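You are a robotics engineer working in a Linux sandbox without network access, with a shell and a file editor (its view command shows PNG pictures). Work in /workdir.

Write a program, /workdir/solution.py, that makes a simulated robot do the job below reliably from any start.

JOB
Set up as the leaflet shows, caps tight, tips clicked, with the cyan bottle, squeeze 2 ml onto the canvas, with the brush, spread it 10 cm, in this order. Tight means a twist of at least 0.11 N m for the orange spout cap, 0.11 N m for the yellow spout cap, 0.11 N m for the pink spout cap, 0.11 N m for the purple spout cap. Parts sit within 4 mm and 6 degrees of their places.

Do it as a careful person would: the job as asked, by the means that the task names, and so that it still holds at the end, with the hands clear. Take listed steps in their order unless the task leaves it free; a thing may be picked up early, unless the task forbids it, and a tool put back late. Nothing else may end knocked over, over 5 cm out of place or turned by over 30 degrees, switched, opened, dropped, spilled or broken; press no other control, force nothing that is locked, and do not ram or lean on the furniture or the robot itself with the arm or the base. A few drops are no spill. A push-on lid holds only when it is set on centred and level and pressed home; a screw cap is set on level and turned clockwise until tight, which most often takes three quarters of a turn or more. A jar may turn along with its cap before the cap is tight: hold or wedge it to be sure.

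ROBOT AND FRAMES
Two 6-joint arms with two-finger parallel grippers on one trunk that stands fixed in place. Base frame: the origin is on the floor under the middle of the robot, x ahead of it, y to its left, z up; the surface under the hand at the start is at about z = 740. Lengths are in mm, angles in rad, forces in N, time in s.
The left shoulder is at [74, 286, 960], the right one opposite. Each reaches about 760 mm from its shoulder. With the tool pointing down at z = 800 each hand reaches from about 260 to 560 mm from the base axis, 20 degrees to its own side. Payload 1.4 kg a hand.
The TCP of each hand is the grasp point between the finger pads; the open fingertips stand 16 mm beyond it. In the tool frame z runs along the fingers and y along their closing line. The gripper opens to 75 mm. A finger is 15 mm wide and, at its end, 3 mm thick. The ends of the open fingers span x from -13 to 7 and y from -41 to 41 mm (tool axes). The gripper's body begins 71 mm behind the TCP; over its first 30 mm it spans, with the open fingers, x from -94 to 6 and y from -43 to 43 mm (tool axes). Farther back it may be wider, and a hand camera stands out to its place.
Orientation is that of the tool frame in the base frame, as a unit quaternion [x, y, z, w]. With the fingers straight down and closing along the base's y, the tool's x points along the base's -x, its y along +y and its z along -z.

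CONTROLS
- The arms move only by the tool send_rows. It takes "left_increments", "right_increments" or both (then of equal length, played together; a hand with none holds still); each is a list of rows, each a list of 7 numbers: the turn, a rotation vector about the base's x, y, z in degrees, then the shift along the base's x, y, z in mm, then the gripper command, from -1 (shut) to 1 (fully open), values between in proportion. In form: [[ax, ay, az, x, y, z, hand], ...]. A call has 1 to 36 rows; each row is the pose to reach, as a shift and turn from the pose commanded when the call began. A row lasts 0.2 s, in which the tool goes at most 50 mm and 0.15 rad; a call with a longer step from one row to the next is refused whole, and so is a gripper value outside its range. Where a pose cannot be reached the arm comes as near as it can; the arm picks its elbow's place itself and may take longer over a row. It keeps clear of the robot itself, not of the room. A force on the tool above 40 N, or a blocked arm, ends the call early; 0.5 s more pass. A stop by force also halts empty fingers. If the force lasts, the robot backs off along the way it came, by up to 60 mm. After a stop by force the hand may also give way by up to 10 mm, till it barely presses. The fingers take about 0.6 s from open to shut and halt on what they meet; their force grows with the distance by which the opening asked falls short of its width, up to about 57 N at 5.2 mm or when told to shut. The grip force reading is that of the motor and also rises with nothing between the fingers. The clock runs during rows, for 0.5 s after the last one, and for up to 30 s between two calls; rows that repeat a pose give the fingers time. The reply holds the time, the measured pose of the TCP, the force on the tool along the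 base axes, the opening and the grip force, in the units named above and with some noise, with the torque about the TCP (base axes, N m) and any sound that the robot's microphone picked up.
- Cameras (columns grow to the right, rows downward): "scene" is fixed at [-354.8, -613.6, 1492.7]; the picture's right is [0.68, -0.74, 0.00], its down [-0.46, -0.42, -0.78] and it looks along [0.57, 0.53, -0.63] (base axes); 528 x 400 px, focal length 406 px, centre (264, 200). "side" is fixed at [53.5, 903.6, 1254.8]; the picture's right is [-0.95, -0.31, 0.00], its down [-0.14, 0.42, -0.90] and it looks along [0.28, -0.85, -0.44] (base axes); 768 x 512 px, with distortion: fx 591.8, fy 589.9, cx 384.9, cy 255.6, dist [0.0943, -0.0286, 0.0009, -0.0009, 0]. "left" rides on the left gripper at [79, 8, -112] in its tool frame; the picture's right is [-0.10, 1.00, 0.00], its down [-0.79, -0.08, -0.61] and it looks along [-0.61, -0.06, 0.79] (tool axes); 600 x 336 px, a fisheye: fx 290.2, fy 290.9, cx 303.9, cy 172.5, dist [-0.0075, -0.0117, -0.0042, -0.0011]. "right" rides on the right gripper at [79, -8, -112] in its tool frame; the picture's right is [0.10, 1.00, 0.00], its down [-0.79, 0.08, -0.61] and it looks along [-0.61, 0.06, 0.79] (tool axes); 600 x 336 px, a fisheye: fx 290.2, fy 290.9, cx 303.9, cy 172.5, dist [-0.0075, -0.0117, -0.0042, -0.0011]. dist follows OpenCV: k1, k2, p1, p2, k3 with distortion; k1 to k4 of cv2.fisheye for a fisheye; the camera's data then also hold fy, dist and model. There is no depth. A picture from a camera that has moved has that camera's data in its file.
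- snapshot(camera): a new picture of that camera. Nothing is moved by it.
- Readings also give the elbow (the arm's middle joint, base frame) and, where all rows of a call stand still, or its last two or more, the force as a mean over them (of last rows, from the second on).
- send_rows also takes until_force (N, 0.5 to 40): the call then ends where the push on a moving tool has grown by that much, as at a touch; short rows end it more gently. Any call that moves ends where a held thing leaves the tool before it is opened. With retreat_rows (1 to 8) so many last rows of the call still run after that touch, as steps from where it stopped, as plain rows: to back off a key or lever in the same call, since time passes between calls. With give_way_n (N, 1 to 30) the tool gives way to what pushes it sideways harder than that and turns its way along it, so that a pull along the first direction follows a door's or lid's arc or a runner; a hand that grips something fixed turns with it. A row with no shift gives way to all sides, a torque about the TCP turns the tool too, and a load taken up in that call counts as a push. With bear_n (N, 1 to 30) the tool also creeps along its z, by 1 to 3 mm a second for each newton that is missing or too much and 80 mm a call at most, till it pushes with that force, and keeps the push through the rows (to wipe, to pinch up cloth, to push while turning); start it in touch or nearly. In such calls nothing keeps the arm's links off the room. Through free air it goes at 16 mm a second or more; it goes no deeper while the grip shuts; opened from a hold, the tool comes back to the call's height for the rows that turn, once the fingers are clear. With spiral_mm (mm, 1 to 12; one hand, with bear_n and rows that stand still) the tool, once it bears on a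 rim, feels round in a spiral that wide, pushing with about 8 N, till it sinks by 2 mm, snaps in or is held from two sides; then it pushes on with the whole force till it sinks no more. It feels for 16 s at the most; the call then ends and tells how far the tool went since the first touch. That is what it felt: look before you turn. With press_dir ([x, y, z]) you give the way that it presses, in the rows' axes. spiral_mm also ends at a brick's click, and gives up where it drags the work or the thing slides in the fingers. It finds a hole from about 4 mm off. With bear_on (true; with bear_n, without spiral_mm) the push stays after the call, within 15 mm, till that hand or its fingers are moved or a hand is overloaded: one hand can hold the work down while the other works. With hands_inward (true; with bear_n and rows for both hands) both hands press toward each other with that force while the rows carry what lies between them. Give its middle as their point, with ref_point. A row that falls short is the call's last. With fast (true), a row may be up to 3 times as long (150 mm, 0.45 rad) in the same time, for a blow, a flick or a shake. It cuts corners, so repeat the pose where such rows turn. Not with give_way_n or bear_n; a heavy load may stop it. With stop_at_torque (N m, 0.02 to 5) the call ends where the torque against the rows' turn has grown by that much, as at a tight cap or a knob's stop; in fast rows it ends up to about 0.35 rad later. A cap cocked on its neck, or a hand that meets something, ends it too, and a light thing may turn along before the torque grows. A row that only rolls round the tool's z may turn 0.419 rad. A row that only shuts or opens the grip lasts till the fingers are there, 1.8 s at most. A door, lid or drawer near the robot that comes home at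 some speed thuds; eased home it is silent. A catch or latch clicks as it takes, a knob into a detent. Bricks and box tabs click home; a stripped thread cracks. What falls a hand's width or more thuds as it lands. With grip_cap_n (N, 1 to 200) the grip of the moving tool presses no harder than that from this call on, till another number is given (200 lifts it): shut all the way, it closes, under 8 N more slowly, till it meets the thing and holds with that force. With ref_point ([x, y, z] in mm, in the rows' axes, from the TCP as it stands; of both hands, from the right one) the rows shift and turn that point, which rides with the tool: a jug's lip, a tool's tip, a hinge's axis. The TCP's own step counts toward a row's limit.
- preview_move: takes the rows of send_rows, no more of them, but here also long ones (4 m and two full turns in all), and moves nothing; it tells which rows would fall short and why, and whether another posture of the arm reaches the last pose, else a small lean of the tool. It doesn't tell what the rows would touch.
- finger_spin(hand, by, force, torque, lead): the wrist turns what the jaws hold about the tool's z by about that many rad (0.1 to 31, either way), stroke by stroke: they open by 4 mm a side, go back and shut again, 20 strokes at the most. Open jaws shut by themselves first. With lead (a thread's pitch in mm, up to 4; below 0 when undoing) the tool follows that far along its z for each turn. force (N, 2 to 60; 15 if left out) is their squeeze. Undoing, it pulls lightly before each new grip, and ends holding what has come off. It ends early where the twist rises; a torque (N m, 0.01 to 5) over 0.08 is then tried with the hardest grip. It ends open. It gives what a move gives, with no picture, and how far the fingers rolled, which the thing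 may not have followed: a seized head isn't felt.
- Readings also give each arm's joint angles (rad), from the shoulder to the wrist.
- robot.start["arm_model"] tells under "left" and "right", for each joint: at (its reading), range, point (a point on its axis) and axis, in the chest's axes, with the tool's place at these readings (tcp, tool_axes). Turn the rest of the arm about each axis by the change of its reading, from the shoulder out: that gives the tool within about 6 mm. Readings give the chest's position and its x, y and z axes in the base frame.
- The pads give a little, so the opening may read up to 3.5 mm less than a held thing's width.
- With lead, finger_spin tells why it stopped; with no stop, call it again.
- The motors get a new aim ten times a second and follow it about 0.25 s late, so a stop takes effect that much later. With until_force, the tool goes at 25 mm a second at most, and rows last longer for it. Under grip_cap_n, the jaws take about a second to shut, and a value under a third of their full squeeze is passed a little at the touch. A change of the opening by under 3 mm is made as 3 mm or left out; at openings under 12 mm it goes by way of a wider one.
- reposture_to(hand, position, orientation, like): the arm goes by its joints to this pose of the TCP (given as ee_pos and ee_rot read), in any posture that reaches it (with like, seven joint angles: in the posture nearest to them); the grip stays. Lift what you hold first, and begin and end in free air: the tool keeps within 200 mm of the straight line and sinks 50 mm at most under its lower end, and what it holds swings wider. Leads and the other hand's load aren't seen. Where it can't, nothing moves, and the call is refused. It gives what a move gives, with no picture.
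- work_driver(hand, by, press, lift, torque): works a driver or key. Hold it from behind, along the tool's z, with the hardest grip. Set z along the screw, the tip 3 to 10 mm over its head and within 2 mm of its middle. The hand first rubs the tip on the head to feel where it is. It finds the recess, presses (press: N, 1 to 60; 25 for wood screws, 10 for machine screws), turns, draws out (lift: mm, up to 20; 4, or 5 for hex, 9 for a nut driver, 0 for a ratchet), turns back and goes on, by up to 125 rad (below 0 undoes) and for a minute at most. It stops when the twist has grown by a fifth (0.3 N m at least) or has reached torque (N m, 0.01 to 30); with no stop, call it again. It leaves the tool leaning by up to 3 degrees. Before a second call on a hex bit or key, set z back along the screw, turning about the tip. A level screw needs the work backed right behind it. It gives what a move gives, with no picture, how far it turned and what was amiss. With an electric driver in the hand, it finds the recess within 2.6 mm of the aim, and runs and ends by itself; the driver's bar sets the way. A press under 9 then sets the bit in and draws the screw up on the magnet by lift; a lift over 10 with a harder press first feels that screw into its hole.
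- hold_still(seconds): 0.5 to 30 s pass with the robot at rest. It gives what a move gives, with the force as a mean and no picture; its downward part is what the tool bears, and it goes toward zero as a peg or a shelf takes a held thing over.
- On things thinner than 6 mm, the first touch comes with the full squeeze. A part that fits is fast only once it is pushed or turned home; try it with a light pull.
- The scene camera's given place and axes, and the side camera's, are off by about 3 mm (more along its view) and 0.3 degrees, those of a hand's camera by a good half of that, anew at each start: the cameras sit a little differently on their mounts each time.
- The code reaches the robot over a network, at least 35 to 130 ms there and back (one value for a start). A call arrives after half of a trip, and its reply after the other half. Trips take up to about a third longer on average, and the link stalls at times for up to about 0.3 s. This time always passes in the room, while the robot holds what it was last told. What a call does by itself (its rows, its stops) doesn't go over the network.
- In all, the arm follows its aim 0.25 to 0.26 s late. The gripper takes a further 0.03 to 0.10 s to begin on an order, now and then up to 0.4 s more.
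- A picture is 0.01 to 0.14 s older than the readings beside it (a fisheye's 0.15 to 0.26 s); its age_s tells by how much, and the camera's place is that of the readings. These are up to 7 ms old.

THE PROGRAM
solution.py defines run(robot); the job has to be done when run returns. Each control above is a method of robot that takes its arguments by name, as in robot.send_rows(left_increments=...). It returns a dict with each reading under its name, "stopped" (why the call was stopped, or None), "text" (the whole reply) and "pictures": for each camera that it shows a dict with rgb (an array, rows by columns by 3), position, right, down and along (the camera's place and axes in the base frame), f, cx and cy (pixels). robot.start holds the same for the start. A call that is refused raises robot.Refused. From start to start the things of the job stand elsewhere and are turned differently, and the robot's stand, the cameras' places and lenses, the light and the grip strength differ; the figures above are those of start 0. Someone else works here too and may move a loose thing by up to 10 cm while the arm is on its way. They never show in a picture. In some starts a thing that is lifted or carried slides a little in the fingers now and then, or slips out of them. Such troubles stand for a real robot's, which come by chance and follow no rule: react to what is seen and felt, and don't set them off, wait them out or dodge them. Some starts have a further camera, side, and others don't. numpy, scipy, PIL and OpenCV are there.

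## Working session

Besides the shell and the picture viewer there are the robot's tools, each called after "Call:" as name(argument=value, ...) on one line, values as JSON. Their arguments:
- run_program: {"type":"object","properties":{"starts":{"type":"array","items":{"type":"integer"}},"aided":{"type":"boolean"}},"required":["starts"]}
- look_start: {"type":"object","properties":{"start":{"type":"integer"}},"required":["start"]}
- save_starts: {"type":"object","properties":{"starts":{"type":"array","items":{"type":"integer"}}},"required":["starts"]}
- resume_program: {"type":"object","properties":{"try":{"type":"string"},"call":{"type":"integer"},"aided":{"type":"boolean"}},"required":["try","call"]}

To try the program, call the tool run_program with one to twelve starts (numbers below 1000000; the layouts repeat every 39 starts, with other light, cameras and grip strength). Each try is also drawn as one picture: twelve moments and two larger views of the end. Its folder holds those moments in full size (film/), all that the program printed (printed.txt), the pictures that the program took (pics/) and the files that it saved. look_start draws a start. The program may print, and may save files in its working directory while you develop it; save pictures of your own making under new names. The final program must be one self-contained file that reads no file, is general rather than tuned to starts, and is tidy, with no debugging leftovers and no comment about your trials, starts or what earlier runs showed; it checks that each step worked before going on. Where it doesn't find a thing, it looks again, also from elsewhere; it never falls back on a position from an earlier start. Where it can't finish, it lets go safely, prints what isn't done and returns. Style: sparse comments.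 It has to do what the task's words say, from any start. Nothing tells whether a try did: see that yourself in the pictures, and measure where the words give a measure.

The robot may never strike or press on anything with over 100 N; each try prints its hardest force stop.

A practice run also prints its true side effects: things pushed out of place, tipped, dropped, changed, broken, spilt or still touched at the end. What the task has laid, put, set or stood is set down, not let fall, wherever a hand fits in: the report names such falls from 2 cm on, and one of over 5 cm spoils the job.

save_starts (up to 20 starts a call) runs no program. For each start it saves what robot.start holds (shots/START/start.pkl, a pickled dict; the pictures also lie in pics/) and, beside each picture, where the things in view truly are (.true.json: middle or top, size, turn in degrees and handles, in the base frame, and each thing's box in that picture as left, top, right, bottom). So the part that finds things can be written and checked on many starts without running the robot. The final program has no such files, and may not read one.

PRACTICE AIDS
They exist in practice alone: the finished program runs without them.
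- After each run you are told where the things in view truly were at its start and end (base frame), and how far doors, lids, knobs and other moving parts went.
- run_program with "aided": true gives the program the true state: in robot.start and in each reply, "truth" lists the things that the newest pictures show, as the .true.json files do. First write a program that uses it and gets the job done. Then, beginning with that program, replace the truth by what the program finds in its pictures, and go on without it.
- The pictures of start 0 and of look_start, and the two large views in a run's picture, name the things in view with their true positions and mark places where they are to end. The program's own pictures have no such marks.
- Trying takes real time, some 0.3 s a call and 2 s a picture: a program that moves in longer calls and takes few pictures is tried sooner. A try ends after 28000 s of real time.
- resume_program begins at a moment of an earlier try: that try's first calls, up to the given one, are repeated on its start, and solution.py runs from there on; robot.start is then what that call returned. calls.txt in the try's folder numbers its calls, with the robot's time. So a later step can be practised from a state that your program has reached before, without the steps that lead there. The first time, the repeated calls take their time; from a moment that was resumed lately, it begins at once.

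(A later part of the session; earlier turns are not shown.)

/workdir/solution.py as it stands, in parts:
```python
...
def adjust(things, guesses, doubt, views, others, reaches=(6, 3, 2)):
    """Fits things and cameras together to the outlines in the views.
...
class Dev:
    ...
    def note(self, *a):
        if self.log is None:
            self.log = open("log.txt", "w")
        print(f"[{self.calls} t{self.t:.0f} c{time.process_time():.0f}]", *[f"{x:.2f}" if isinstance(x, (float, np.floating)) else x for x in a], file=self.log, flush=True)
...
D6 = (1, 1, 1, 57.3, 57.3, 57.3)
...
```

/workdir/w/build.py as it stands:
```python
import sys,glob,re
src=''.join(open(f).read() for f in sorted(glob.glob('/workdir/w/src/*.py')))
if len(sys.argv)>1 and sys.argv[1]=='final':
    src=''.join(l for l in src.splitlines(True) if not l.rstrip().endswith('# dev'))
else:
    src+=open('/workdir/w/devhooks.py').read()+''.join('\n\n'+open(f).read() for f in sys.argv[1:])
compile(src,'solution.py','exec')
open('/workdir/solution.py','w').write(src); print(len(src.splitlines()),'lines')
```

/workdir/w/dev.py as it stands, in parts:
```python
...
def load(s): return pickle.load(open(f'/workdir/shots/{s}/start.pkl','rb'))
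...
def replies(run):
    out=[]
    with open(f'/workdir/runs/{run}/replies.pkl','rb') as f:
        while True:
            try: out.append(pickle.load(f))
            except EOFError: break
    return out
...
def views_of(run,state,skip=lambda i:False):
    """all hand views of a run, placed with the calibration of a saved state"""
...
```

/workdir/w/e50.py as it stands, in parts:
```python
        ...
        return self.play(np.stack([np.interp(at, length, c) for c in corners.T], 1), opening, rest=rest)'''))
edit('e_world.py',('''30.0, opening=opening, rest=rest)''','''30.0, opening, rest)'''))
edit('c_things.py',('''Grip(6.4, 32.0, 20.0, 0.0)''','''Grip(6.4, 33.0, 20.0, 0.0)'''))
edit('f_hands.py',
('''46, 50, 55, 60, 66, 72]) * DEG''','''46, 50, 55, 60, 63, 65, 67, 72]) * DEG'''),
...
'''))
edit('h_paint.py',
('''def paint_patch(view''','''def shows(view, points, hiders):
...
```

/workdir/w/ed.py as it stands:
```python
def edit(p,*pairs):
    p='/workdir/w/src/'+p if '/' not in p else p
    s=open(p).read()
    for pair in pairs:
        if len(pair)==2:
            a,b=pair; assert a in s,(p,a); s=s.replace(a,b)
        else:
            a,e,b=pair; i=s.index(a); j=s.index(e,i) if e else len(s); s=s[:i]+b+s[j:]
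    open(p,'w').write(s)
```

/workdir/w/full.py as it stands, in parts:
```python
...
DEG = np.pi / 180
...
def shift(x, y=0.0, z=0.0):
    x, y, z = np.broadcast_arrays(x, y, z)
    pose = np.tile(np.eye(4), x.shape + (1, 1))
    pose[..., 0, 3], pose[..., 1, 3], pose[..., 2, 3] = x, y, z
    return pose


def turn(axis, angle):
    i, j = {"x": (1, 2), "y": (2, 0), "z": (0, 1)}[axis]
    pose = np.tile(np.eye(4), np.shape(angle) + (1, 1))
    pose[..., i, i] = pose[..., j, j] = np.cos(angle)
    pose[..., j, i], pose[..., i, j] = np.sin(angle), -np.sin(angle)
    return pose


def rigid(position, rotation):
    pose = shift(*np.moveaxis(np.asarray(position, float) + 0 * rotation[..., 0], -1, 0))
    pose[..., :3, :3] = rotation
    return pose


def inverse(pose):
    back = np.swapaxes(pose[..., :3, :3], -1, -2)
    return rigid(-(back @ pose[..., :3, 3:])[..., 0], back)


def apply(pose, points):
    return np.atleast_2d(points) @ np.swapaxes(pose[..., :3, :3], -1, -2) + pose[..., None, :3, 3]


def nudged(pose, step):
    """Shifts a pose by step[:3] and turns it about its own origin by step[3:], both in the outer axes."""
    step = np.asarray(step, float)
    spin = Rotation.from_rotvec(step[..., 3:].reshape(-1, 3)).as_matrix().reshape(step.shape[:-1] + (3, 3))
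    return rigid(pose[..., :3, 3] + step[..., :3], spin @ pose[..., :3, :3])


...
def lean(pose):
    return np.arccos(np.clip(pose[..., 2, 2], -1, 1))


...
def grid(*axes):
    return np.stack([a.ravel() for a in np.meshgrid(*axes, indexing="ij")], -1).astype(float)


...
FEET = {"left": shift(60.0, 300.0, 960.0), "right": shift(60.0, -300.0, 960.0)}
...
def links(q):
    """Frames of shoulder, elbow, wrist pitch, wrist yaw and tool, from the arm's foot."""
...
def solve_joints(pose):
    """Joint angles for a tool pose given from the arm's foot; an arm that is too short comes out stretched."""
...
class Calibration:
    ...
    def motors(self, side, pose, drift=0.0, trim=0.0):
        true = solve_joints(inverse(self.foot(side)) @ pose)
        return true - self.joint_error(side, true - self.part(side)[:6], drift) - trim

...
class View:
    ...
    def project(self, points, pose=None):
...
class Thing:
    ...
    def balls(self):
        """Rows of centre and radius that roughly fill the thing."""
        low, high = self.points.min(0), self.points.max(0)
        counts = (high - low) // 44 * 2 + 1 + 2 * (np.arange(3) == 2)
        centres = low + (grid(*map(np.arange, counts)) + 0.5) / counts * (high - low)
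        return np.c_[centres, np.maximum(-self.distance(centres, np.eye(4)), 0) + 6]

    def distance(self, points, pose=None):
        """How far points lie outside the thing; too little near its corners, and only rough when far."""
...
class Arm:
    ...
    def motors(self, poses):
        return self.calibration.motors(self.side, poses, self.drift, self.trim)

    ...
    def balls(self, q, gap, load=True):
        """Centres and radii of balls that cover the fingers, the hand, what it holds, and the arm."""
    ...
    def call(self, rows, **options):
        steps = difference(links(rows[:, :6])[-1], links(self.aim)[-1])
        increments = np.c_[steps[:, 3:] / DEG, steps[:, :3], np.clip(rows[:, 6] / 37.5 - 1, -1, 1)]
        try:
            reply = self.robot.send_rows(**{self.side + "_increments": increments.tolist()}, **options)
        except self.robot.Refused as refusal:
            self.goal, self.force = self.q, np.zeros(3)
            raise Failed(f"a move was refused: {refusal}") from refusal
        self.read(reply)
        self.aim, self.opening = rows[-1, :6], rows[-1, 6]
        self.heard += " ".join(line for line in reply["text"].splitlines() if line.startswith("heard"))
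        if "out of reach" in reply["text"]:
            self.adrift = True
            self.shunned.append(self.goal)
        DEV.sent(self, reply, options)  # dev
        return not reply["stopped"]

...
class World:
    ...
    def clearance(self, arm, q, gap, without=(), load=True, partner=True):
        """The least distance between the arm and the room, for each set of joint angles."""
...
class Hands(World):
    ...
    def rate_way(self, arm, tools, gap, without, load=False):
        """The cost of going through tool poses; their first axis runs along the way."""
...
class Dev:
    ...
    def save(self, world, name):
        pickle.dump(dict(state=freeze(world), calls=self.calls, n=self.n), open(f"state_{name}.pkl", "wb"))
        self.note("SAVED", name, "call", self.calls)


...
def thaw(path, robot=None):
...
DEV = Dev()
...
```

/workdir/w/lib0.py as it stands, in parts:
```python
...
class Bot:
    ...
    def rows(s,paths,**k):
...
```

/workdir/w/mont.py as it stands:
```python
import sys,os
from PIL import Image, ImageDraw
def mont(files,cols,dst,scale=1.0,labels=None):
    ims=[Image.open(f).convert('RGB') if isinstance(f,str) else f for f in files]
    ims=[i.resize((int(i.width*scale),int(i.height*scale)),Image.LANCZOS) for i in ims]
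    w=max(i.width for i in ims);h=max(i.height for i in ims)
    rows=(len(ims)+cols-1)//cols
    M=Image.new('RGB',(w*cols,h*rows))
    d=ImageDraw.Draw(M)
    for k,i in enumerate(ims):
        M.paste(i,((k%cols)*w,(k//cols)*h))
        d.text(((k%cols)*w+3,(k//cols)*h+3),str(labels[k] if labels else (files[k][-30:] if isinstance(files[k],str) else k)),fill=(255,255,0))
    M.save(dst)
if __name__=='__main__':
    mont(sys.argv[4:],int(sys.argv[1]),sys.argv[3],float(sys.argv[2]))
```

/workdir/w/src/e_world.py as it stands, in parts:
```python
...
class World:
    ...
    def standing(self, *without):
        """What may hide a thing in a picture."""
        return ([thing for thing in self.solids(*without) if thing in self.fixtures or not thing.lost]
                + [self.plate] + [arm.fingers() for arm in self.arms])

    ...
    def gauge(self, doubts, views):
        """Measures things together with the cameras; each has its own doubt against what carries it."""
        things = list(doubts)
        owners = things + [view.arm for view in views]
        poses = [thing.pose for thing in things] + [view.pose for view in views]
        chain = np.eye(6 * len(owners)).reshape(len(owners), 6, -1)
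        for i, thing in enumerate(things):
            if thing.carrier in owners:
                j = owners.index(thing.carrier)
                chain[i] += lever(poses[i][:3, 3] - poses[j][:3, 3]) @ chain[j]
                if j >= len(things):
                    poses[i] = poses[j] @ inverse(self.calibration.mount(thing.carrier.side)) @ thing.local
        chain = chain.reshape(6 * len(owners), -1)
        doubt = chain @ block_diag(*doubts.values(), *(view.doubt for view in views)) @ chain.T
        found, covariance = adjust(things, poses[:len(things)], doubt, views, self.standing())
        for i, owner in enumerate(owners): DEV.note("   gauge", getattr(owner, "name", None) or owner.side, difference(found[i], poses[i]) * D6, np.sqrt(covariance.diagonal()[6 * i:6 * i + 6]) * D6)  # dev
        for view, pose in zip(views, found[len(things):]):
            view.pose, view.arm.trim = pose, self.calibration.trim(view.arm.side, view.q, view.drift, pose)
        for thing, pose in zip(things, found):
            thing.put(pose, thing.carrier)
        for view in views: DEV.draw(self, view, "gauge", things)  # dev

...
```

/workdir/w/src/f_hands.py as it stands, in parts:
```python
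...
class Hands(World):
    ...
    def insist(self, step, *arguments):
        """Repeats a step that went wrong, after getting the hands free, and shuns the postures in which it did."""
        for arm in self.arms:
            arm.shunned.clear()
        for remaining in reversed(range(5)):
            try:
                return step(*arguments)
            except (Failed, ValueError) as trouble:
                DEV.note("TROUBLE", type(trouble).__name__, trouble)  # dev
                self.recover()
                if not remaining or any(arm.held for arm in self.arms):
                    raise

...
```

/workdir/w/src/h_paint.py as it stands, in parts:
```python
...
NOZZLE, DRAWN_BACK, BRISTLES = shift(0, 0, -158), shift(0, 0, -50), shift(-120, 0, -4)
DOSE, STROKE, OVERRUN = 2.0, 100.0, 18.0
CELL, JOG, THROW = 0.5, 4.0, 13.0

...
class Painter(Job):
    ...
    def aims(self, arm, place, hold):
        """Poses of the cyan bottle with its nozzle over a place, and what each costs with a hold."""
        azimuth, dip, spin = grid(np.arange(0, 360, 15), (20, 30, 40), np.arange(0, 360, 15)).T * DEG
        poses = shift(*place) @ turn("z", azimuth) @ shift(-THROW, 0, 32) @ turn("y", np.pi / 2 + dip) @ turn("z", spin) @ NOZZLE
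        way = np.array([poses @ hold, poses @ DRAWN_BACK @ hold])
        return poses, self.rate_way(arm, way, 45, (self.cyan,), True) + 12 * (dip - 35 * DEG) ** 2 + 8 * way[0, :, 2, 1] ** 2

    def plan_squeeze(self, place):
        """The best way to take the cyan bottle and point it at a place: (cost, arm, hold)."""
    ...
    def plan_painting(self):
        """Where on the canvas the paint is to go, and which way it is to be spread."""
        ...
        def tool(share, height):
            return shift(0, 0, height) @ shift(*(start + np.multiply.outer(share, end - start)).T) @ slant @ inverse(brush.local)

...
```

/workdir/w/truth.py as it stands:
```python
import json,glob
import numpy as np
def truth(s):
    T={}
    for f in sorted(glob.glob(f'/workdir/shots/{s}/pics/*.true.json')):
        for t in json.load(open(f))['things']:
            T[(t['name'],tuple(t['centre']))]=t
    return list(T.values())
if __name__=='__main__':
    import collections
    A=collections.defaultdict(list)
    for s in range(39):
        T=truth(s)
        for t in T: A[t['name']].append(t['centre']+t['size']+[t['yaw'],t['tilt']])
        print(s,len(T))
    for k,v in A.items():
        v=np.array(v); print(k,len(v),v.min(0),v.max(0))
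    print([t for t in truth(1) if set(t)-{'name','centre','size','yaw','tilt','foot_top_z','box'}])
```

```bash
cd /workdir/w; sed -n 70,110p dev.py; cat > t105.py <<'EOF'
from dev import *
run='041_start66'
w=thaw(f'/workdir/runs/{run}/state_end.pkl')
w=w[0] if isinstance(w,tuple) else w
R=pickle.load(open(f'/workdir/runs/{run}/replies.pkl','rb')) if False else replies(run)
print(len(R), type(R[0]))
EOF
python t105.py
```

```text
            P=true_tray(s)@inverse(T)@r[1]; u=min(c,key=lambda u:norm(u.pose[:2,3]-P[:2,3])); e=np.r_[P[:3,3]-u.pose[:3,3],wrap(heading(P)-heading(u.pose),np.pi/2)/DEG if t.kind in HEADINGS else 0]
        res.append((t.name,r[0],r[1],e))
        if verbose: print(t.name.ljust(14),'%.2f'%r[0],r[1][:3,3].round(1),'%.0f'%(heading(r[1])/DEG),e,np.sqrt(r[2].diagonal()[:2]),'%.2fs'%(time.time()-t0))
    return known,res
import time

def replies(run):
    out=[]
    with open(f'/workdir/runs/{run}/replies.pkl','rb') as f:
        while True:
            try: out.append(pickle.load(f))
            except EOFError: break
    return out
class Replay:
    class Refused(Exception): pass
    def __init__(self,run,skip=0):
        self.R=replies(run); self.start=self.R[0][2]; self.i=1+skip
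    def __getattr__(self,name):
        if name.startswith('__'): raise AttributeError(name)
        def call(**kw):
            n,k,r=self.R[self.i]; self.i+=1; assert n==name,(n,name,self.i)
            r=dict(r); r['pictures']={c:dict(p,rgb=cv2.imdecode(p['rgb'],1)) for c,p in r['pictures'].items()}
            return r
        return call
import full, os
def replay_survey(run):
    os.makedirs('/tmp/rp',exist_ok=True); os.chdir('/tmp/rp'); keep=[]
    w=World(Replay(run)); DEV.surveyed=lambda w,v: keep.extend(v); w.survey(); os.chdir('/workdir/w'); return w,keep
def views_of(run,state,skip=lambda i:False):
    """all hand views of a run, placed with the calibration of a saved state"""
    w=thaw(f'/workdir/runs/{state}'); out=[]; gap={}
    for t in w.things: t.local=None
    for i,(n,k,r) in enumerate(replies(run)):
        for s in FEET: gap[s]=r.get(s+'_finger_gap',gap.get(s))
        if n=='snapshot' and k['camera'] in FEET and not skip(i):
            s=k['camera']; p=r['pictures'][s]; p=dict(p,rgb=cv2.imdecode(p['rgb'],1))
            q=solve_joints(inverse(FEET[s])@View.stated_pose(p)@inverse(MOUNTS[s])); pose,doubt=w.calibration.expect(s,q,0*q)
            v=View(p,pose,doubt+spread(.7,.1)); v.clear&=1-v.silhouette(finger_hulls(gap[s]),3,w.calibration.mount(s)); v.white=w.white[s]; v.side=s; v.call=i; v.gap=gap[s]; v.q=q
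            f=fit_camera(v,w.tray.pose); v.share=0 if f is None else f[3]
            if v.share>0.5: v.pose=f[0]
            v.cache={}; out.append(v)
301 <class 'tuple'>
```

```bash
cd /workdir/w; cat > t105.py <<'EOF'
from dev import *
run='041_start66'
w0=thaw(f'/workdir/runs/{run}/state_end.pkl'); canvas=w0.canvas; P=canvas.pose
r=views_of(run,f'{run}/state_end.pkl',skip=lambda i:i<195)
V=r[1] if isinstance(r,tuple) else r
files=[]
for v in V:
    im=Image.fromarray(v.rgb).resize((900,504),Image.BICUBIC); d=ImageDraw.Draw(im)
    pts=np.vstack([grid(np.linspace(-63,63,40),(-126.6,126.6),[17.6]),grid((-63,63),np.linspace(-126,126,80),[17.6])])
    for x,y in (v.project(apply(P,pts))+.5)*1.5-.5: d.ellipse((x-1,y-1,x+1,y+1),fill=(0,255,0))
    im=im.rotate(180); ImageDraw.Draw(im).text((5,30),f'call {v.call} {v.side} {v.share:.2f}',fill=(255,0,0)); f=f'/tmp/cv{v.call}.png'; im.save(f); files.append(f); print(v.call,v.side,v.eye)
EOF
python t105.py; python mont.py 2 1.0 a.png /tmp/cv203.png /tmp/cv221.png /tmp/cv233.png /tmp/cv242.png
```

```text
196 right [ 290.59   74.81 1052.32]
197 left [428.11 348.44 857.46]
199 right [ 291.06   74.19 1052.58]
201 right [ 290.98   74.2  1052.53]
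203 right [ 290.98   74.23 1052.59]
205 right [ 307.64 -367.57  853.1 ]
210 right [ 324.47 -340.53  848.42]
221 left [482.37 225.65 899.08]
227 left [482.17 225.46 898.69]
233 left [482.36 225.75 898.6 ]
242 left [437.03 347.34 985.37]
248 left [437.17 347.2  985.24]
254 left [437.31 347.11 985.19]
263 left [549.2  246.45 999.9 ]
269 left [549.36 246.07 999.83]
279 left [398.69 395.92 987.9 ]
285 left [398.69 395.92 987.69]
291 left [398.59 395.92 987.58]
295 right [ 328.76 -339.06  844.55]
```

View /workdir/w/a.png

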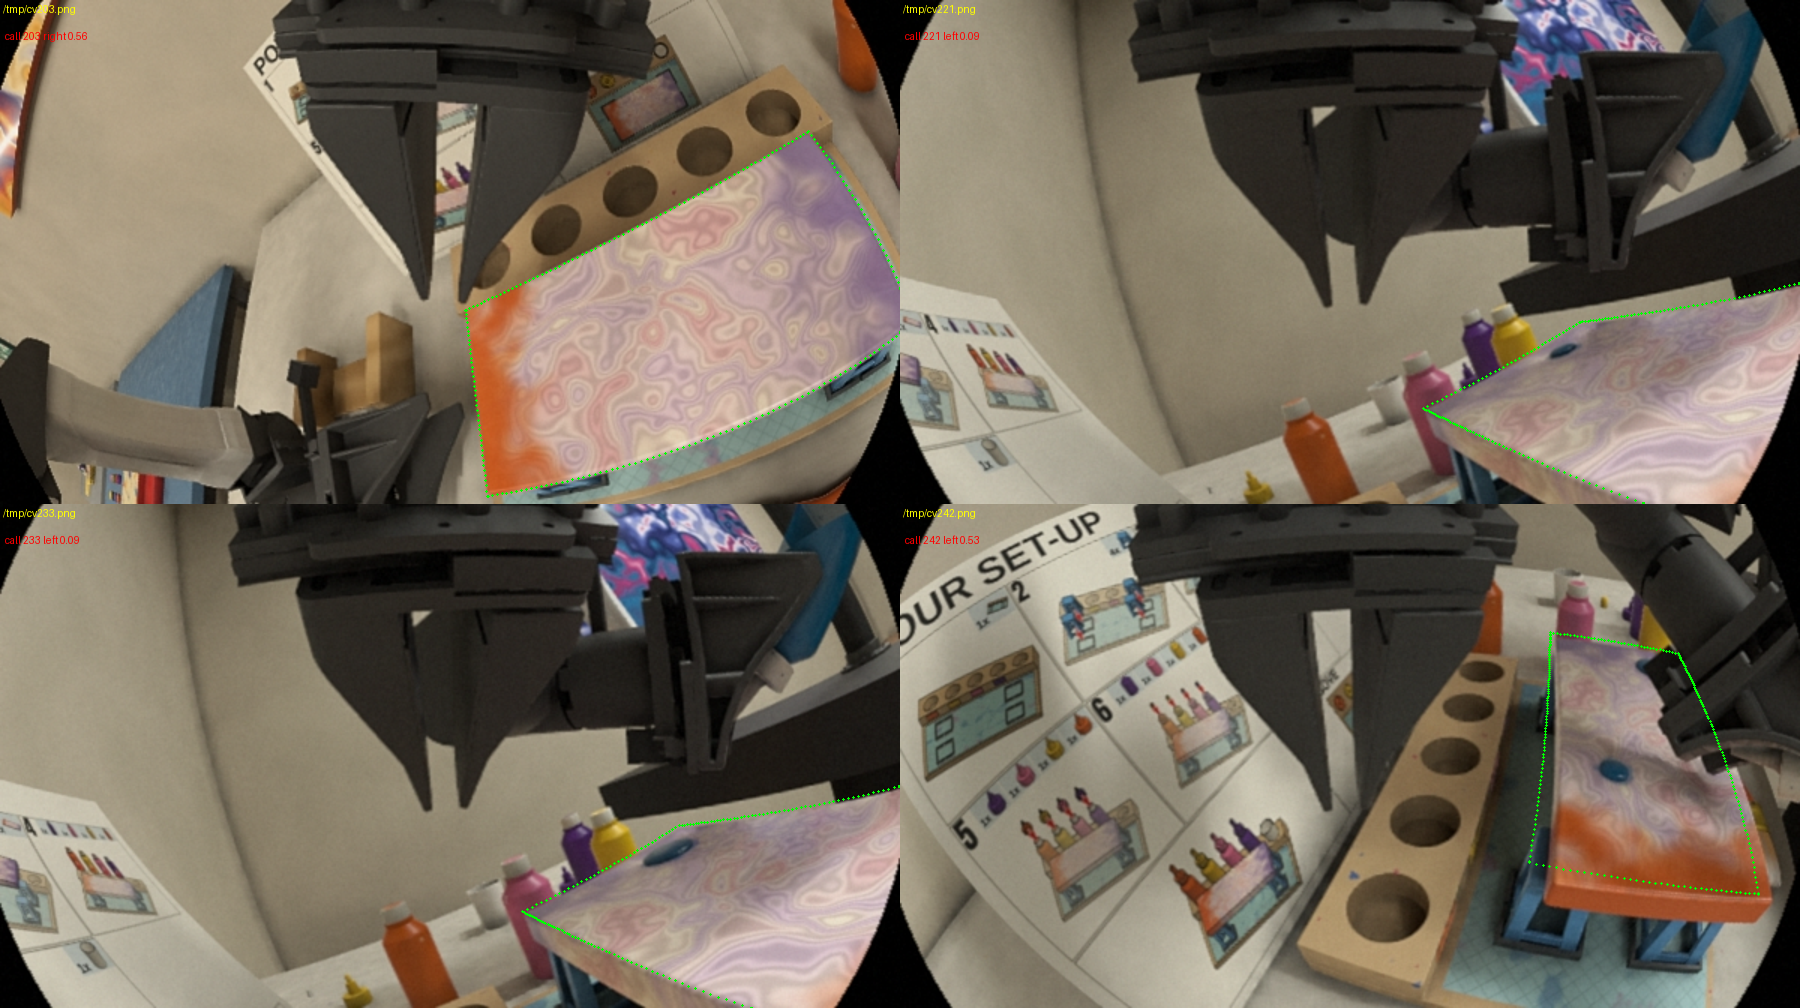

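```bash
cd /workdir/w; cat > t106.py <<'EOF'
from dev import *
run='041_start66'
w=thaw(f'/workdir/runs/{run}/state_end.pkl'); canvas=w.canvas
R=replies(run)
def q_of(r,s): return solve_joints(inverse(FEET[s])@rigid(r[s+'_ee_pos'],Rotation.from_quat(r[s+'_ee_rot']).as_matrix()))
for call,s in (215,'left'),(234,'left'),(235,'right'),(236,'left'),(238,'right'),(240,'right'):
    arm=[a for a in w.arms if a.side==s][0]
    j=call-1
    while s+'_ee_pos' not in R[j][2] or R[j][0]!='send_rows': j-=1
    q0=q_of(R[j][2],s); rows=np.array(R[call][1][s+'_increments'])
    P=nudged(links(q0)[-1],np.c_[rows[:,3:6],rows[:,:3]*DEG]); q=np.vstack([q0,solve_joints(P)])
    c,r=arm.balls(q,10 if s=='left' else 45,False); d=canvas.distance(c)-r
    print('call',call,s)
    for k in range(len(q)):
        if d[k].min()<45: print(k,'%.1f'%d[k].min(),d[k].argmin(),c[k,d[k].argmin()],r[d[k].argmin()],q[k], w.calibration.tool(s,q[k])[:3,3])
EOF
python t106.py
```

```text
call 215 left
0 35.6 20 [372.2  244.96 879.46] 16.0 [ 0.12  0.62  1.95  0.89 -1.09 -0.14] [349.96 185.23 889.06]
1 35.7 20 [376.28 241.98 880.74] 16.0 [ 0.11  0.61  1.94  0.87 -1.09 -0.09] [351.13 183.07 887.88]
2 36.2 20 [380.47 238.88 882.25] 16.0 [ 0.09  0.6   1.94  0.85 -1.08 -0.03] [352.63 180.92 886.74]
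3 37.2 20 [384.75 235.65 884.  ] 16.0 [ 0.08  0.59  1.93  0.83 -1.08  0.03] [354.49 178.76 885.64]
4 38.6 20 [389.11 232.28 886.01] 16.0 [ 0.07  0.58  1.93  0.81 -1.08  0.08] [356.7  176.59 884.65]
5 38.4 2 [362.17 165.93 872.16] 2.0 [ 0.05  0.57  1.92  0.79 -1.07  0.14] [359.27 174.37 883.77]
6 37.3 0 [358.2  161.86 871.05] 2.0 [ 0.04  0.56  1.92  0.77 -1.07  0.19] [362.19 172.09 883.06]
7 36.4 0 [362.12 159.7  870.17] 2.0 [ 0.03  0.55  1.91  0.75 -1.06  0.25] [365.45 169.73 882.54]
8 35.8 0 [366.37 157.41 869.59] 2.0 [ 0.01  0.54  1.91  0.73 -1.06  0.31] [369.02 167.28 882.25]
9 35.6 0 [370.84 154.98 869.37] 2.0 [-0.    0.53  1.9   0.71 -1.06  0.36] [372.79 164.71 882.27]
10 35.7 0 [375.44 152.39 869.55] 2.0 [-0.02  0.52  1.9   0.69 -1.05  0.42] [376.68 162.01 882.62]
11 36.2 0 [380.53 149.63 870.04] 2.0 [-0.03  0.5   1.89  0.67 -1.05  0.47] [381.04 159.16 883.22]
12 37.1 0 [386.01 146.67 870.91] 2.0 [-0.04  0.49  1.89  0.65 -1.04  0.53] [385.77 156.15 884.13]
13 38.4 0 [391.74 143.5  872.23] 2.0 [-0.06  0.48  1.88  0.63 -1.04  0.59] [390.75 152.97 885.43]
14 40.2 0 [397.68 140.1  874.02] 2.0 [-0.07  0.47  1.88  0.61 -1.03  0.64] [395.94 149.59 887.13]
15 42.5 0 [403.78 136.47 876.31] 2.0 [-0.08  0.46  1.87  0.59 -1.03  0.7 ] [401.3  146.   889.26]
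call 234 left
call 235 right
0 38.4 32 [307.19  10.61 893.22] 23.0 [0.73 0.74 1.58 0.74 1.23 1.53] [252.47 105.66 935.87]
1 38.0 32 [309.8   15.34 892.79] 23.0 [0.74 0.75 1.57 0.73 1.22 1.54] [253.86 109.65 935.51]
2 36.8 32 [317.16  24.79 891.59] 23.0 [0.74 0.77 1.53 0.69 1.21 1.54] [258.99 117.75 934.28]
3 35.5 32 [327.42  38.38 890.32] 23.0 [0.75 0.8  1.48 0.65 1.2  1.54] [266.16 129.42 932.83]
4 34.8 32 [337.34  52.04 889.58] 23.0 [0.76 0.82 1.43 0.6  1.18 1.54] [273.12 141.18 931.73]
5 34.6 32 [346.89  65.72 889.38] 23.0 [0.77 0.85 1.38 0.55 1.17 1.54] [279.85 153.01 931.04]
6 34.9 32 [356.04  79.4  889.73] 23.0 [0.78 0.88 1.33 0.51 1.16 1.54] [286.31 164.86 930.77]
7 35.8 32 [364.74  93.02 890.64] 23.0 [0.79 0.91 1.28 0.46 1.14 1.54] [292.47 176.69 930.94]
8 37.3 32 [372.96 106.53 892.12] 23.0 [0.8  0.93 1.23 0.41 1.13 1.55] [298.3  188.48 931.57]
9 24.9 32 [377.03 112.39 879.7 ] 23.0 [0.8  0.97 1.22 0.36 1.12 1.55] [301.44 193.69 918.75]
10 9.8 32 [377.44 112.11 864.6 ] 23.0 [0.8  1.   1.23 0.32 1.12 1.55] [301.94 193.5  903.63]
11 2.8 32 [377.51 111.85 857.65] 23.0 [0.8  1.01 1.24 0.3  1.12 1.55] [302.05 193.28 896.67]
12 2.8 32 [377.51 111.85 857.65] 23.0 [0.8  1.01 1.24 0.3  1.12 1.55] [302.05 193.28 896.67]
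call 236 left
call 238 right
0 10.9 32 [379.18 113.16 865.72] 23.0 [0.8  1.01 1.21 0.34 1.13 1.53] [302.93 193.62 905.22]
1 9.6 32 [380.12 112.65 864.35] 23.0 [0.8  1.01 1.21 0.33 1.13 1.53] [304.   193.23 903.86]
2 7.6 32 [380.14 112.67 862.35] 23.0 [0.8  1.01 1.21 0.33 1.13 1.53] [304.01 193.24 901.86]
call 240 right
0 10.8 32 [380.07 112.48 865.58] 23.0 [0.8  1.01 1.21 0.34 1.13 1.53] [303.82 193.02 904.94]
1 11.8 32 [377.23 114.14 866.55] 23.0 [0.8  1.   1.22 0.33 1.13 1.54] [300.97 194.67 905.9 ]
2 13.7 32 [371.57 117.48 868.49] 23.0 [0.81 0.99 1.24 0.3  1.12 1.56] [295.28 197.98 907.83]
3 16.5 32 [363.48 122.24 871.27] 23.0 [0.83 0.97 1.27 0.26 1.11 1.6 ] [287.16 202.72 910.6 ]
4 19.3 32 [355.38 127.   874.06] 23.0 [0.85 0.95 1.3  0.22 1.1  1.63] [279.04 207.46 913.37]
5 22.0 32 [347.29 131.76 876.85] 23.0 [0.87 0.93 1.32 0.18 1.09 1.66] [270.92 212.21 916.15]
6 23.9 32 [342.02 134.86 878.66] 23.0 [0.88 0.92 1.34 0.16 1.08 1.68] [265.64 215.29 917.96]
7 24.7 32 [339.6  136.28 879.5 ] 23.0 [0.89 0.92 1.34 0.15 1.08 1.69] [263.21 216.71 918.79]
```

```bash
cd /workdir/w; ls -d ../runs/0{35,36,37,40}_*/state_checking_the_canvas.pkl | wc -l; cat > t107.py <<'EOF'
from dev import *
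import glob,sys
DEV.note=lambda *a:None
def aims(self, arm, place, hold, sink):
    azimuth, dip, spin = grid(np.arange(0, 360, 15), (20, 30, 40), np.arange(0, 360, 15)).T * DEG
    poses = shift(*place) @ turn("z", azimuth) @ shift(-THROW, 0, 32) @ turn("y", np.pi / 2 + dip) @ turn("z", spin) @ NOZZLE
    way = np.array([shift(0,0,-sink) @ poses @ hold, poses @ DRAWN_BACK @ hold])
    return poses, self.rate_way(arm, way, 45, (self.cyan,), True) + 12 * (dip - 35 * DEG) ** 2 + 8 * way[0, :, 2, 1] ** 2
seen=set()
for f in sorted(glob.glob('/workdir/runs/0[34][0-9]_*/state_checking_the_canvas.pkl'))[::-1]:
    s=int(f.split('start')[1].split('/')[0])
    if s%39 in seen or (s%39)%2!=int(sys.argv[1]): continue
    try: w=thaw(f)
    except Exception as e: continue
    if w.cyan.local is None or w.brush.local is None: continue
    seen.add(s%39); out=[]
    for a in w.arms: a.shunned=[]
    for sink in 0,9:
        Painter.aims=lambda self,arm,place,hold: aims(self,arm,place,hold,sink)
        spot,way=w.plan_painting(); place=apply(w.canvas.pose,spot)[0]
        cost,arm,hold=w.plan_squeeze(place)
        if arm is None: out.append('NONE'); continue
        poses,costs=w.aims(arm,place,hold); p=poses[costs.argmin()]
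        cl=w.clearance(arm,arm.motors(p@hold)[None],45,(w.cyan,),False,False)[0]
        out.append('%s y%+d cost %5.1f clr %5.1f dip %d close %.2f'%(arm.side[0],spot[1],cost,cl,round(lean(p)/DEG-90),(p@hold)[2,1]))
    print(s%39,s,' | '.join(out),flush=True)
EOF
(python t107.py 0 > /tmp/o0 2>&1 & python t107.py 1 > /tmp/o1 2>&1; wait); sort -n /tmp/o0 /tmp/o1
```

```text
46
0 78 r y+55 cost   2.7 clr  15.7 dip 30 close -0.15 | r y+55 cost   2.9 clr  26.0 dip 30 close -0.15
1 40 r y+55 cost   4.4 clr  24.5 dip 30 close -0.43 | r y+55 cost   4.5 clr  30.3 dip 30 close -0.43
2 41 l y+55 cost   5.7 clr  26.0 dip 30 close -0.15 | l y+55 cost   5.7 clr  41.0 dip 30 close 0.00
3 81 r y+55 cost   4.3 clr  24.5 dip 30 close -0.43 | r y+55 cost   4.4 clr  30.3 dip 30 close -0.43
4 43 r y+55 cost   4.5 clr  31.4 dip 40 close -0.26 | r y+55 cost   4.5 clr  39.5 dip 40 close -0.26
5 44 r y+55 cost   5.2 clr  34.0 dip 30 close 0.50 | r y+55 cost   5.2 clr  34.0 dip 30 close 0.50
6 45 r y+55 cost   3.6 clr  13.4 dip 30 close -0.22 | r y+55 cost   4.0 clr  23.5 dip 30 close -0.22
7 85 r y+55 cost   3.3 clr  34.0 dip 30 close -0.22 | r y+55 cost   3.3 clr  34.0 dip 30 close -0.22
8 47 r y-55 cost   3.5 clr  27.9 dip 30 close -0.37 | r y-55 cost   3.5 clr  27.9 dip 30 close -0.37
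9 48 r y+55 cost   3.0 clr  20.9 dip 30 close 0.30 | r y+55 cost   3.0 clr  31.0 dip 30 close 0.30
10 88 r y+55 cost   4.2 clr  21.0 dip 30 close 0.50 | r y+55 cost   4.2 clr  26.5 dip 30 close 0.50
11 50 r y-55 cost   2.6 clr  19.6 dip 30 close -0.00 | r y+55 cost   3.8 clr  33.5 dip 30 close 0.22
12 51 r y-55 cost   2.7 clr  18.0 dip 30 close -0.08 | r y-55 cost   2.8 clr  28.3 dip 30 close -0.08
13 52 r y+55 cost   2.8 clr  15.5 dip 30 close -0.15 | r y+55 cost   2.9 clr  25.7 dip 30 close 0.15
14 53 r y+55 cost   5.1 clr  35.4 dip 40 close -0.26 | r y+55 cost   5.0 clr  41.4 dip 30 close -0.30
15 93 r y-55 cost   2.5 clr  26.8 dip 30 close 0.08 | r y-55 cost   2.5 clr  26.8 dip 30 close 0.08
16 94 r y-55 cost   2.9 clr  18.1 dip 30 close 0.08 | r y-55 cost   3.1 clr  28.5 dip 30 close 0.08
17 95 r y+55 cost   4.2 clr  25.8 dip 20 close -0.32 | r y+55 cost   4.2 clr  32.6 dip 20 close -0.40
18 57 r y+55 cost   2.6 clr  18.0 dip 30 close 0.08 | r y+55 cost   2.8 clr  28.4 dip 30 close 0.08
19 97 r y+55 cost   3.7 clr  20.9 dip 30 close 0.30 | r y+55 cost   3.8 clr  20.9 dip 30 close 0.30
20 59 r y-55 cost   3.2 clr  17.8 dip 30 close 0.37 | r y-55 cost   3.3 clr  20.6 dip 30 close -0.30
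21 99 r y-55 cost   2.7 clr  26.1 dip 30 close -0.15 | r y-55 cost   2.8 clr  26.1 dip 30 close -0.15
22 61 r y-55 cost   2.0 clr  24.2 dip 30 close 0.08 | r y-55 cost   2.0 clr  24.2 dip 30 close 0.08
23 62 r y+55 cost   3.1 clr  18.1 dip 30 close -0.37 | r y+55 cost   3.1 clr  27.9 dip 30 close -0.37
24 63 r y+55 cost   5.1 clr  34.2 dip 30 close 0.43 | r y+55 cost   5.0 clr  34.2 dip 30 close 0.43
25 103 r y+55 cost   4.2 clr  22.6 dip 40 close 0.32 | r y+55 cost   4.1 clr  36.1 dip 20 close -0.32
26 65 r y-55 cost   2.7 clr  26.1 dip 30 close 0.15 | r y-55 cost   2.9 clr  26.1 dip 30 close 0.15
27 66 r y-55 cost   2.4 clr  26.1 dip 30 close 0.15 | r y-55 cost   2.5 clr  28.4 dip 30 close -0.08
28 67 r y-55 cost   3.6 clr  33.9 dip 30 close -0.22 | r y-55 cost   3.6 clr  33.9 dip 30 close -0.22
29 68 r y+55 cost   5.4 clr  22.8 dip 20 close 0.40 | r y+55 cost   5.5 clr  35.4 dip 40 close -0.26
30 69 r y+55 cost   4.3 clr  25.2 dip 40 close -0.38 | r y+55 cost   4.4 clr  29.1 dip 40 close -0.38
31 70 r y+55 cost   5.1 clr  18.0 dip 30 close 0.37 | r y+55 cost   5.2 clr  37.8 dip 30 close -0.37
32 71 r y+55 cost   5.0 clr  33.9 dip 30 close -0.37 | r y+55 cost   5.0 clr  37.9 dip 30 close -0.37
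33 111 l y-55 cost   7.9 clr  51.3 dip 30 close -0.15 | l y-55 cost   7.9 clr  51.3 dip 30 close -0.15
34 73 r y-55 cost   5.9 clr  48.4 dip 30 close -0.22 | r y+55 cost   7.5 clr  37.8 dip 30 close 0.43
35 113 r y+55 cost   2.2 clr  15.5 dip 30 close -0.15 | r y+55 cost   2.3 clr  25.8 dip 30 close -0.15
36 75 r y-55 cost   2.9 clr  15.9 dip 30 close 0.15 | r y-55 cost   3.0 clr  36.6 dip 30 close 0.15
37 76 r y-55 cost   3.5 clr  34.0 dip 30 close -0.22 | r y-55 cost   3.5 clr  34.0 dip 30 close -0.22
38 77 r y-55 cost   4.1 clr  42.1 dip 20 close 0.32 | r y-55 cost   4.1 clr  42.1 dip 20 close 0.32
```

```bash
cd /workdir/w; python - <<'EOF'
from ed import edit
edit('h_paint.py',
 ('way = np.array([poses @ hold, poses @ DRAWN_BACK @ hold])','way = np.array([poses, poses @ DRAWN_BACK, shift(0, 0, -SAG) @ poses]) @ hold'),
 ('CELL, JOG, THROW = 0.5, 4.0, 13.0','CELL, JOG, THROW, SAG = 0.5, 4.0, 13.0, 7.0'))
edit('f_hands.py',
 ('''            except (Failed, ValueError) as trouble:
                DEV.note("TROUBLE", type(trouble).__name__, trouble)  # dev
''','''            except (Failed, ValueError):
                DEV.note("TROUBLE", repr(__import__("sys").exc_info()[1]))  # dev
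'''))
edit('e_world.py',
 ('''        found, covariance = adjust(things, poses[:len(things)], doubt, views, self.standing())
''','''        found = adjust(things, poses[:len(things)], doubt, views, self.standing())[0]
'''),
 (', np.sqrt(covariance.diagonal()[6 * i:6 * i + 6]) * D6)  # dev',')  # dev'))
EOF
sed -i 's/for sink in 0,9:/for sink in 7,:/; s/^        Painter.aims=.*$//' t107.py; (python t107.py 0 > /tmp/o0 2>&1 & python t107.py 1 > /tmp/o1 2>&1; wait); sort -n /tmp/o0 /tmp/o1 | paste - - ; python build.py final; python unused.py; awk 'length>138{print FILENAME": "FNR": "$0}' /workdir/solution.py
```

```text
0 78 r y+55 cost   2.9 clr  26.0 dip 30 close -0.15	1 40 r y+55 cost   4.5 clr  30.3 dip 30 close -0.43
2 41 l y+55 cost   5.7 clr  26.0 dip 30 close -0.15	3 81 r y+55 cost   4.4 clr  30.3 dip 30 close -0.43
4 43 r y+55 cost   4.5 clr  35.4 dip 40 close -0.26	5 44 r y+55 cost   5.2 clr  34.0 dip 30 close 0.50
6 45 r y+55 cost   4.0 clr  23.5 dip 30 close -0.22	7 85 r y+55 cost   3.3 clr  34.0 dip 30 close -0.22
8 47 r y-55 cost   3.6 clr  27.9 dip 30 close -0.37	9 48 r y+55 cost   3.0 clr  31.0 dip 30 close 0.30
10 88 r y+55 cost   4.2 clr  26.5 dip 30 close 0.50	11 50 r y+55 cost   3.8 clr  33.5 dip 30 close 0.22
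12 51 r y-55 cost   2.8 clr  28.3 dip 30 close -0.08	13 52 r y+55 cost   2.9 clr  25.7 dip 30 close 0.15
14 53 r y+55 cost   5.1 clr  35.4 dip 40 close -0.26	15 93 r y-55 cost   2.6 clr  26.8 dip 30 close 0.08
16 94 r y-55 cost   3.0 clr  28.5 dip 30 close 0.08	17 95 r y+55 cost   4.2 clr  25.8 dip 20 close -0.32
18 57 r y+55 cost   2.8 clr  28.4 dip 30 close 0.08	19 97 r y+55 cost   3.8 clr  20.9 dip 30 close 0.30
20 59 r y-55 cost   3.3 clr  20.6 dip 30 close -0.30	21 99 r y-55 cost   2.7 clr  26.1 dip 30 close -0.15
22 61 r y-55 cost   2.0 clr  24.2 dip 30 close 0.08	23 62 r y+55 cost   3.2 clr  18.1 dip 30 close -0.37
24 63 r y+55 cost   5.1 clr  34.2 dip 30 close 0.43	25 103 r y+55 cost   4.2 clr  36.1 dip 20 close -0.32
26 65 r y-55 cost   2.8 clr  26.1 dip 30 close 0.15	27 66 r y-55 cost   2.5 clr  26.1 dip 30 close 0.15
28 67 r y-55 cost   3.6 clr  33.9 dip 30 close -0.22	29 68 r y+55 cost   5.5 clr  37.9 dip 30 close 0.37
30 69 r y+55 cost   4.4 clr  29.1 dip 40 close -0.38	31 70 r y+55 cost   5.2 clr  27.8 dip 30 close -0.37
32 71 r y+55 cost   5.0 clr  37.9 dip 30 close -0.37	33 111 l y-55 cost   7.9 clr  51.3 dip 30 close -0.15
34 73 r y-55 cost   5.9 clr  48.4 dip 30 close -0.22	35 113 r y+55 cost   2.3 clr  25.8 dip 30 close -0.15
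36 75 r y-55 cost   3.0 clr  36.6 dip 30 close 0.15	37 76 r y-55 cost   3.5 clr  34.0 dip 30 close -0.22
38 77 r y-55 cost   4.1 clr  42.1 dip 20 close 0.32	
2376 lines
longest 145 False 4
/workdir/solution.py: 354:         colours = colours[(colours.min(1) > 60) & (np.ptp(colours, axis=1) < 0.4 * colours.max(1)) & (colours[:, 0] > 0.95 * colours[:, 2])]
/workdir/solution.py: 614:         return Thing(self.name, self.kind, pieces=[Piece(piece.points, None if piece.paint else "plain", piece.inlay) for piece in self.pieces])
/workdir/solution.py: 1083:     return (np.abs(x) < (0.8 + 2 * slack) * z) & (y > -(0.42 + slack) * z) & (y * z < 0.6 * x ** 2 - (0.25 - slack / 2) * z ** 2) & (z > 170)
/workdir/solution.py: 1167:                                   if thing is not self.tray and norm(thing.pose[:2, 3] - view.eye[:2]) < 700 for hull in thing.hulls()], 2)
/workdir/solution.py: 1408:         leaflet, wall = Thing("leaflet", "room", pieces=[wedge]), Thing("wall", "room", pieces=[block((-300, 500), (-800, -720), (TABLE, 1400))])
/workdir/solution.py: 1726:         keys = np.array([(0, 9, -2.5, -2.5, 1), (5, 1, -2.5, -2.5, 1), (10, 0, 3, 4.5, 1), (14, -0.5, -2.5, 4.5, 1), (17, -0.5, 2.5, 4.5, 1),
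```

```bash
cd /workdir/w; awk 'length>132{print FNR": "$0}' /workdir/solution.py
```

```text
354:         colours = colours[(colours.min(1) > 60) & (np.ptp(colours, axis=1) < 0.4 * colours.max(1)) & (colours[:, 0] > 0.95 * colours[:, 2])]
548:         body = Piece(np.vstack([grid((-h, h), (-h, h), [z]) for h, z in ((21.75, 5.7), (17.1, 55), (17.05, 59.2), (16, 60))]), paint)
610:         return [np.eye(4)] + [shift(0, 0, -apply(pose, self.points)[:, 2].min()) @ pose for pose in turn("y", np.array(angles) * DEG)]
614:         return Thing(self.name, self.kind, pieces=[Piece(piece.points, None if piece.paint else "plain", piece.inlay) for piece in self.pieces])
808:                 for angles in [HEADINGS.get(thing.kind, np.zeros(1))] if lean(attitude) < 1 else np.arange(0, 360, 15).reshape(2, -1):
835:                 fine, (plain, weight) = likeness(thing, pose, views, others, 2.5)[0], likeness(thing.bare(), pose, views, others, 1.5)
1083:     return (np.abs(x) < (0.8 + 2 * slack) * z) & (y > -(0.42 + slack) * z) & (y * z < 0.6 * x ** 2 - (0.25 - slack / 2) * z ** 2) & (z > 170)
1167:                                   if thing is not self.tray and norm(thing.pose[:2, 3] - view.eye[:2]) < 700 for hull in thing.hulls()], 2)
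1408:         leaflet, wall = Thing("leaflet", "room", pieces=[wedge]), Thing("wall", "room", pieces=[block((-300, 500), (-800, -720), (TABLE, 1400))])
1576:         free = np.min([other.distance(places + (0, 0, height)) for other in self.solids(thing) + self.room for height in (8, 50)], 0)
1726:         keys = np.array([(0, 9, -2.5, -2.5, 1), (5, 1, -2.5, -2.5, 1), (10, 0, 3, 4.5, 1), (14, -0.5, -2.5, 4.5, 1), (17, -0.5, 2.5, 4.5, 1),
1789:         thing.put(shift(*thing.pose[:2, 3], site.pose[2, 3] + (0 if seated else miss[2])) @ turn("z", heading(thing.pose)), site.carrier)
1808:         loose = [other for other in self.things if other is not thing and other.carrier is None and other.fold > 1 and not other.lost]
1934:         waiting.sort(key=lambda riser: -1 if riser.site else np.inf if riser.lost else self.leg(riser, Site(None, riser.pose), site)[0])
2362:                 ("finding the paint", self.find_paint), ("spreading the paint", self.spread_paint), ("brush back", self.tidy, self.brush)]
```

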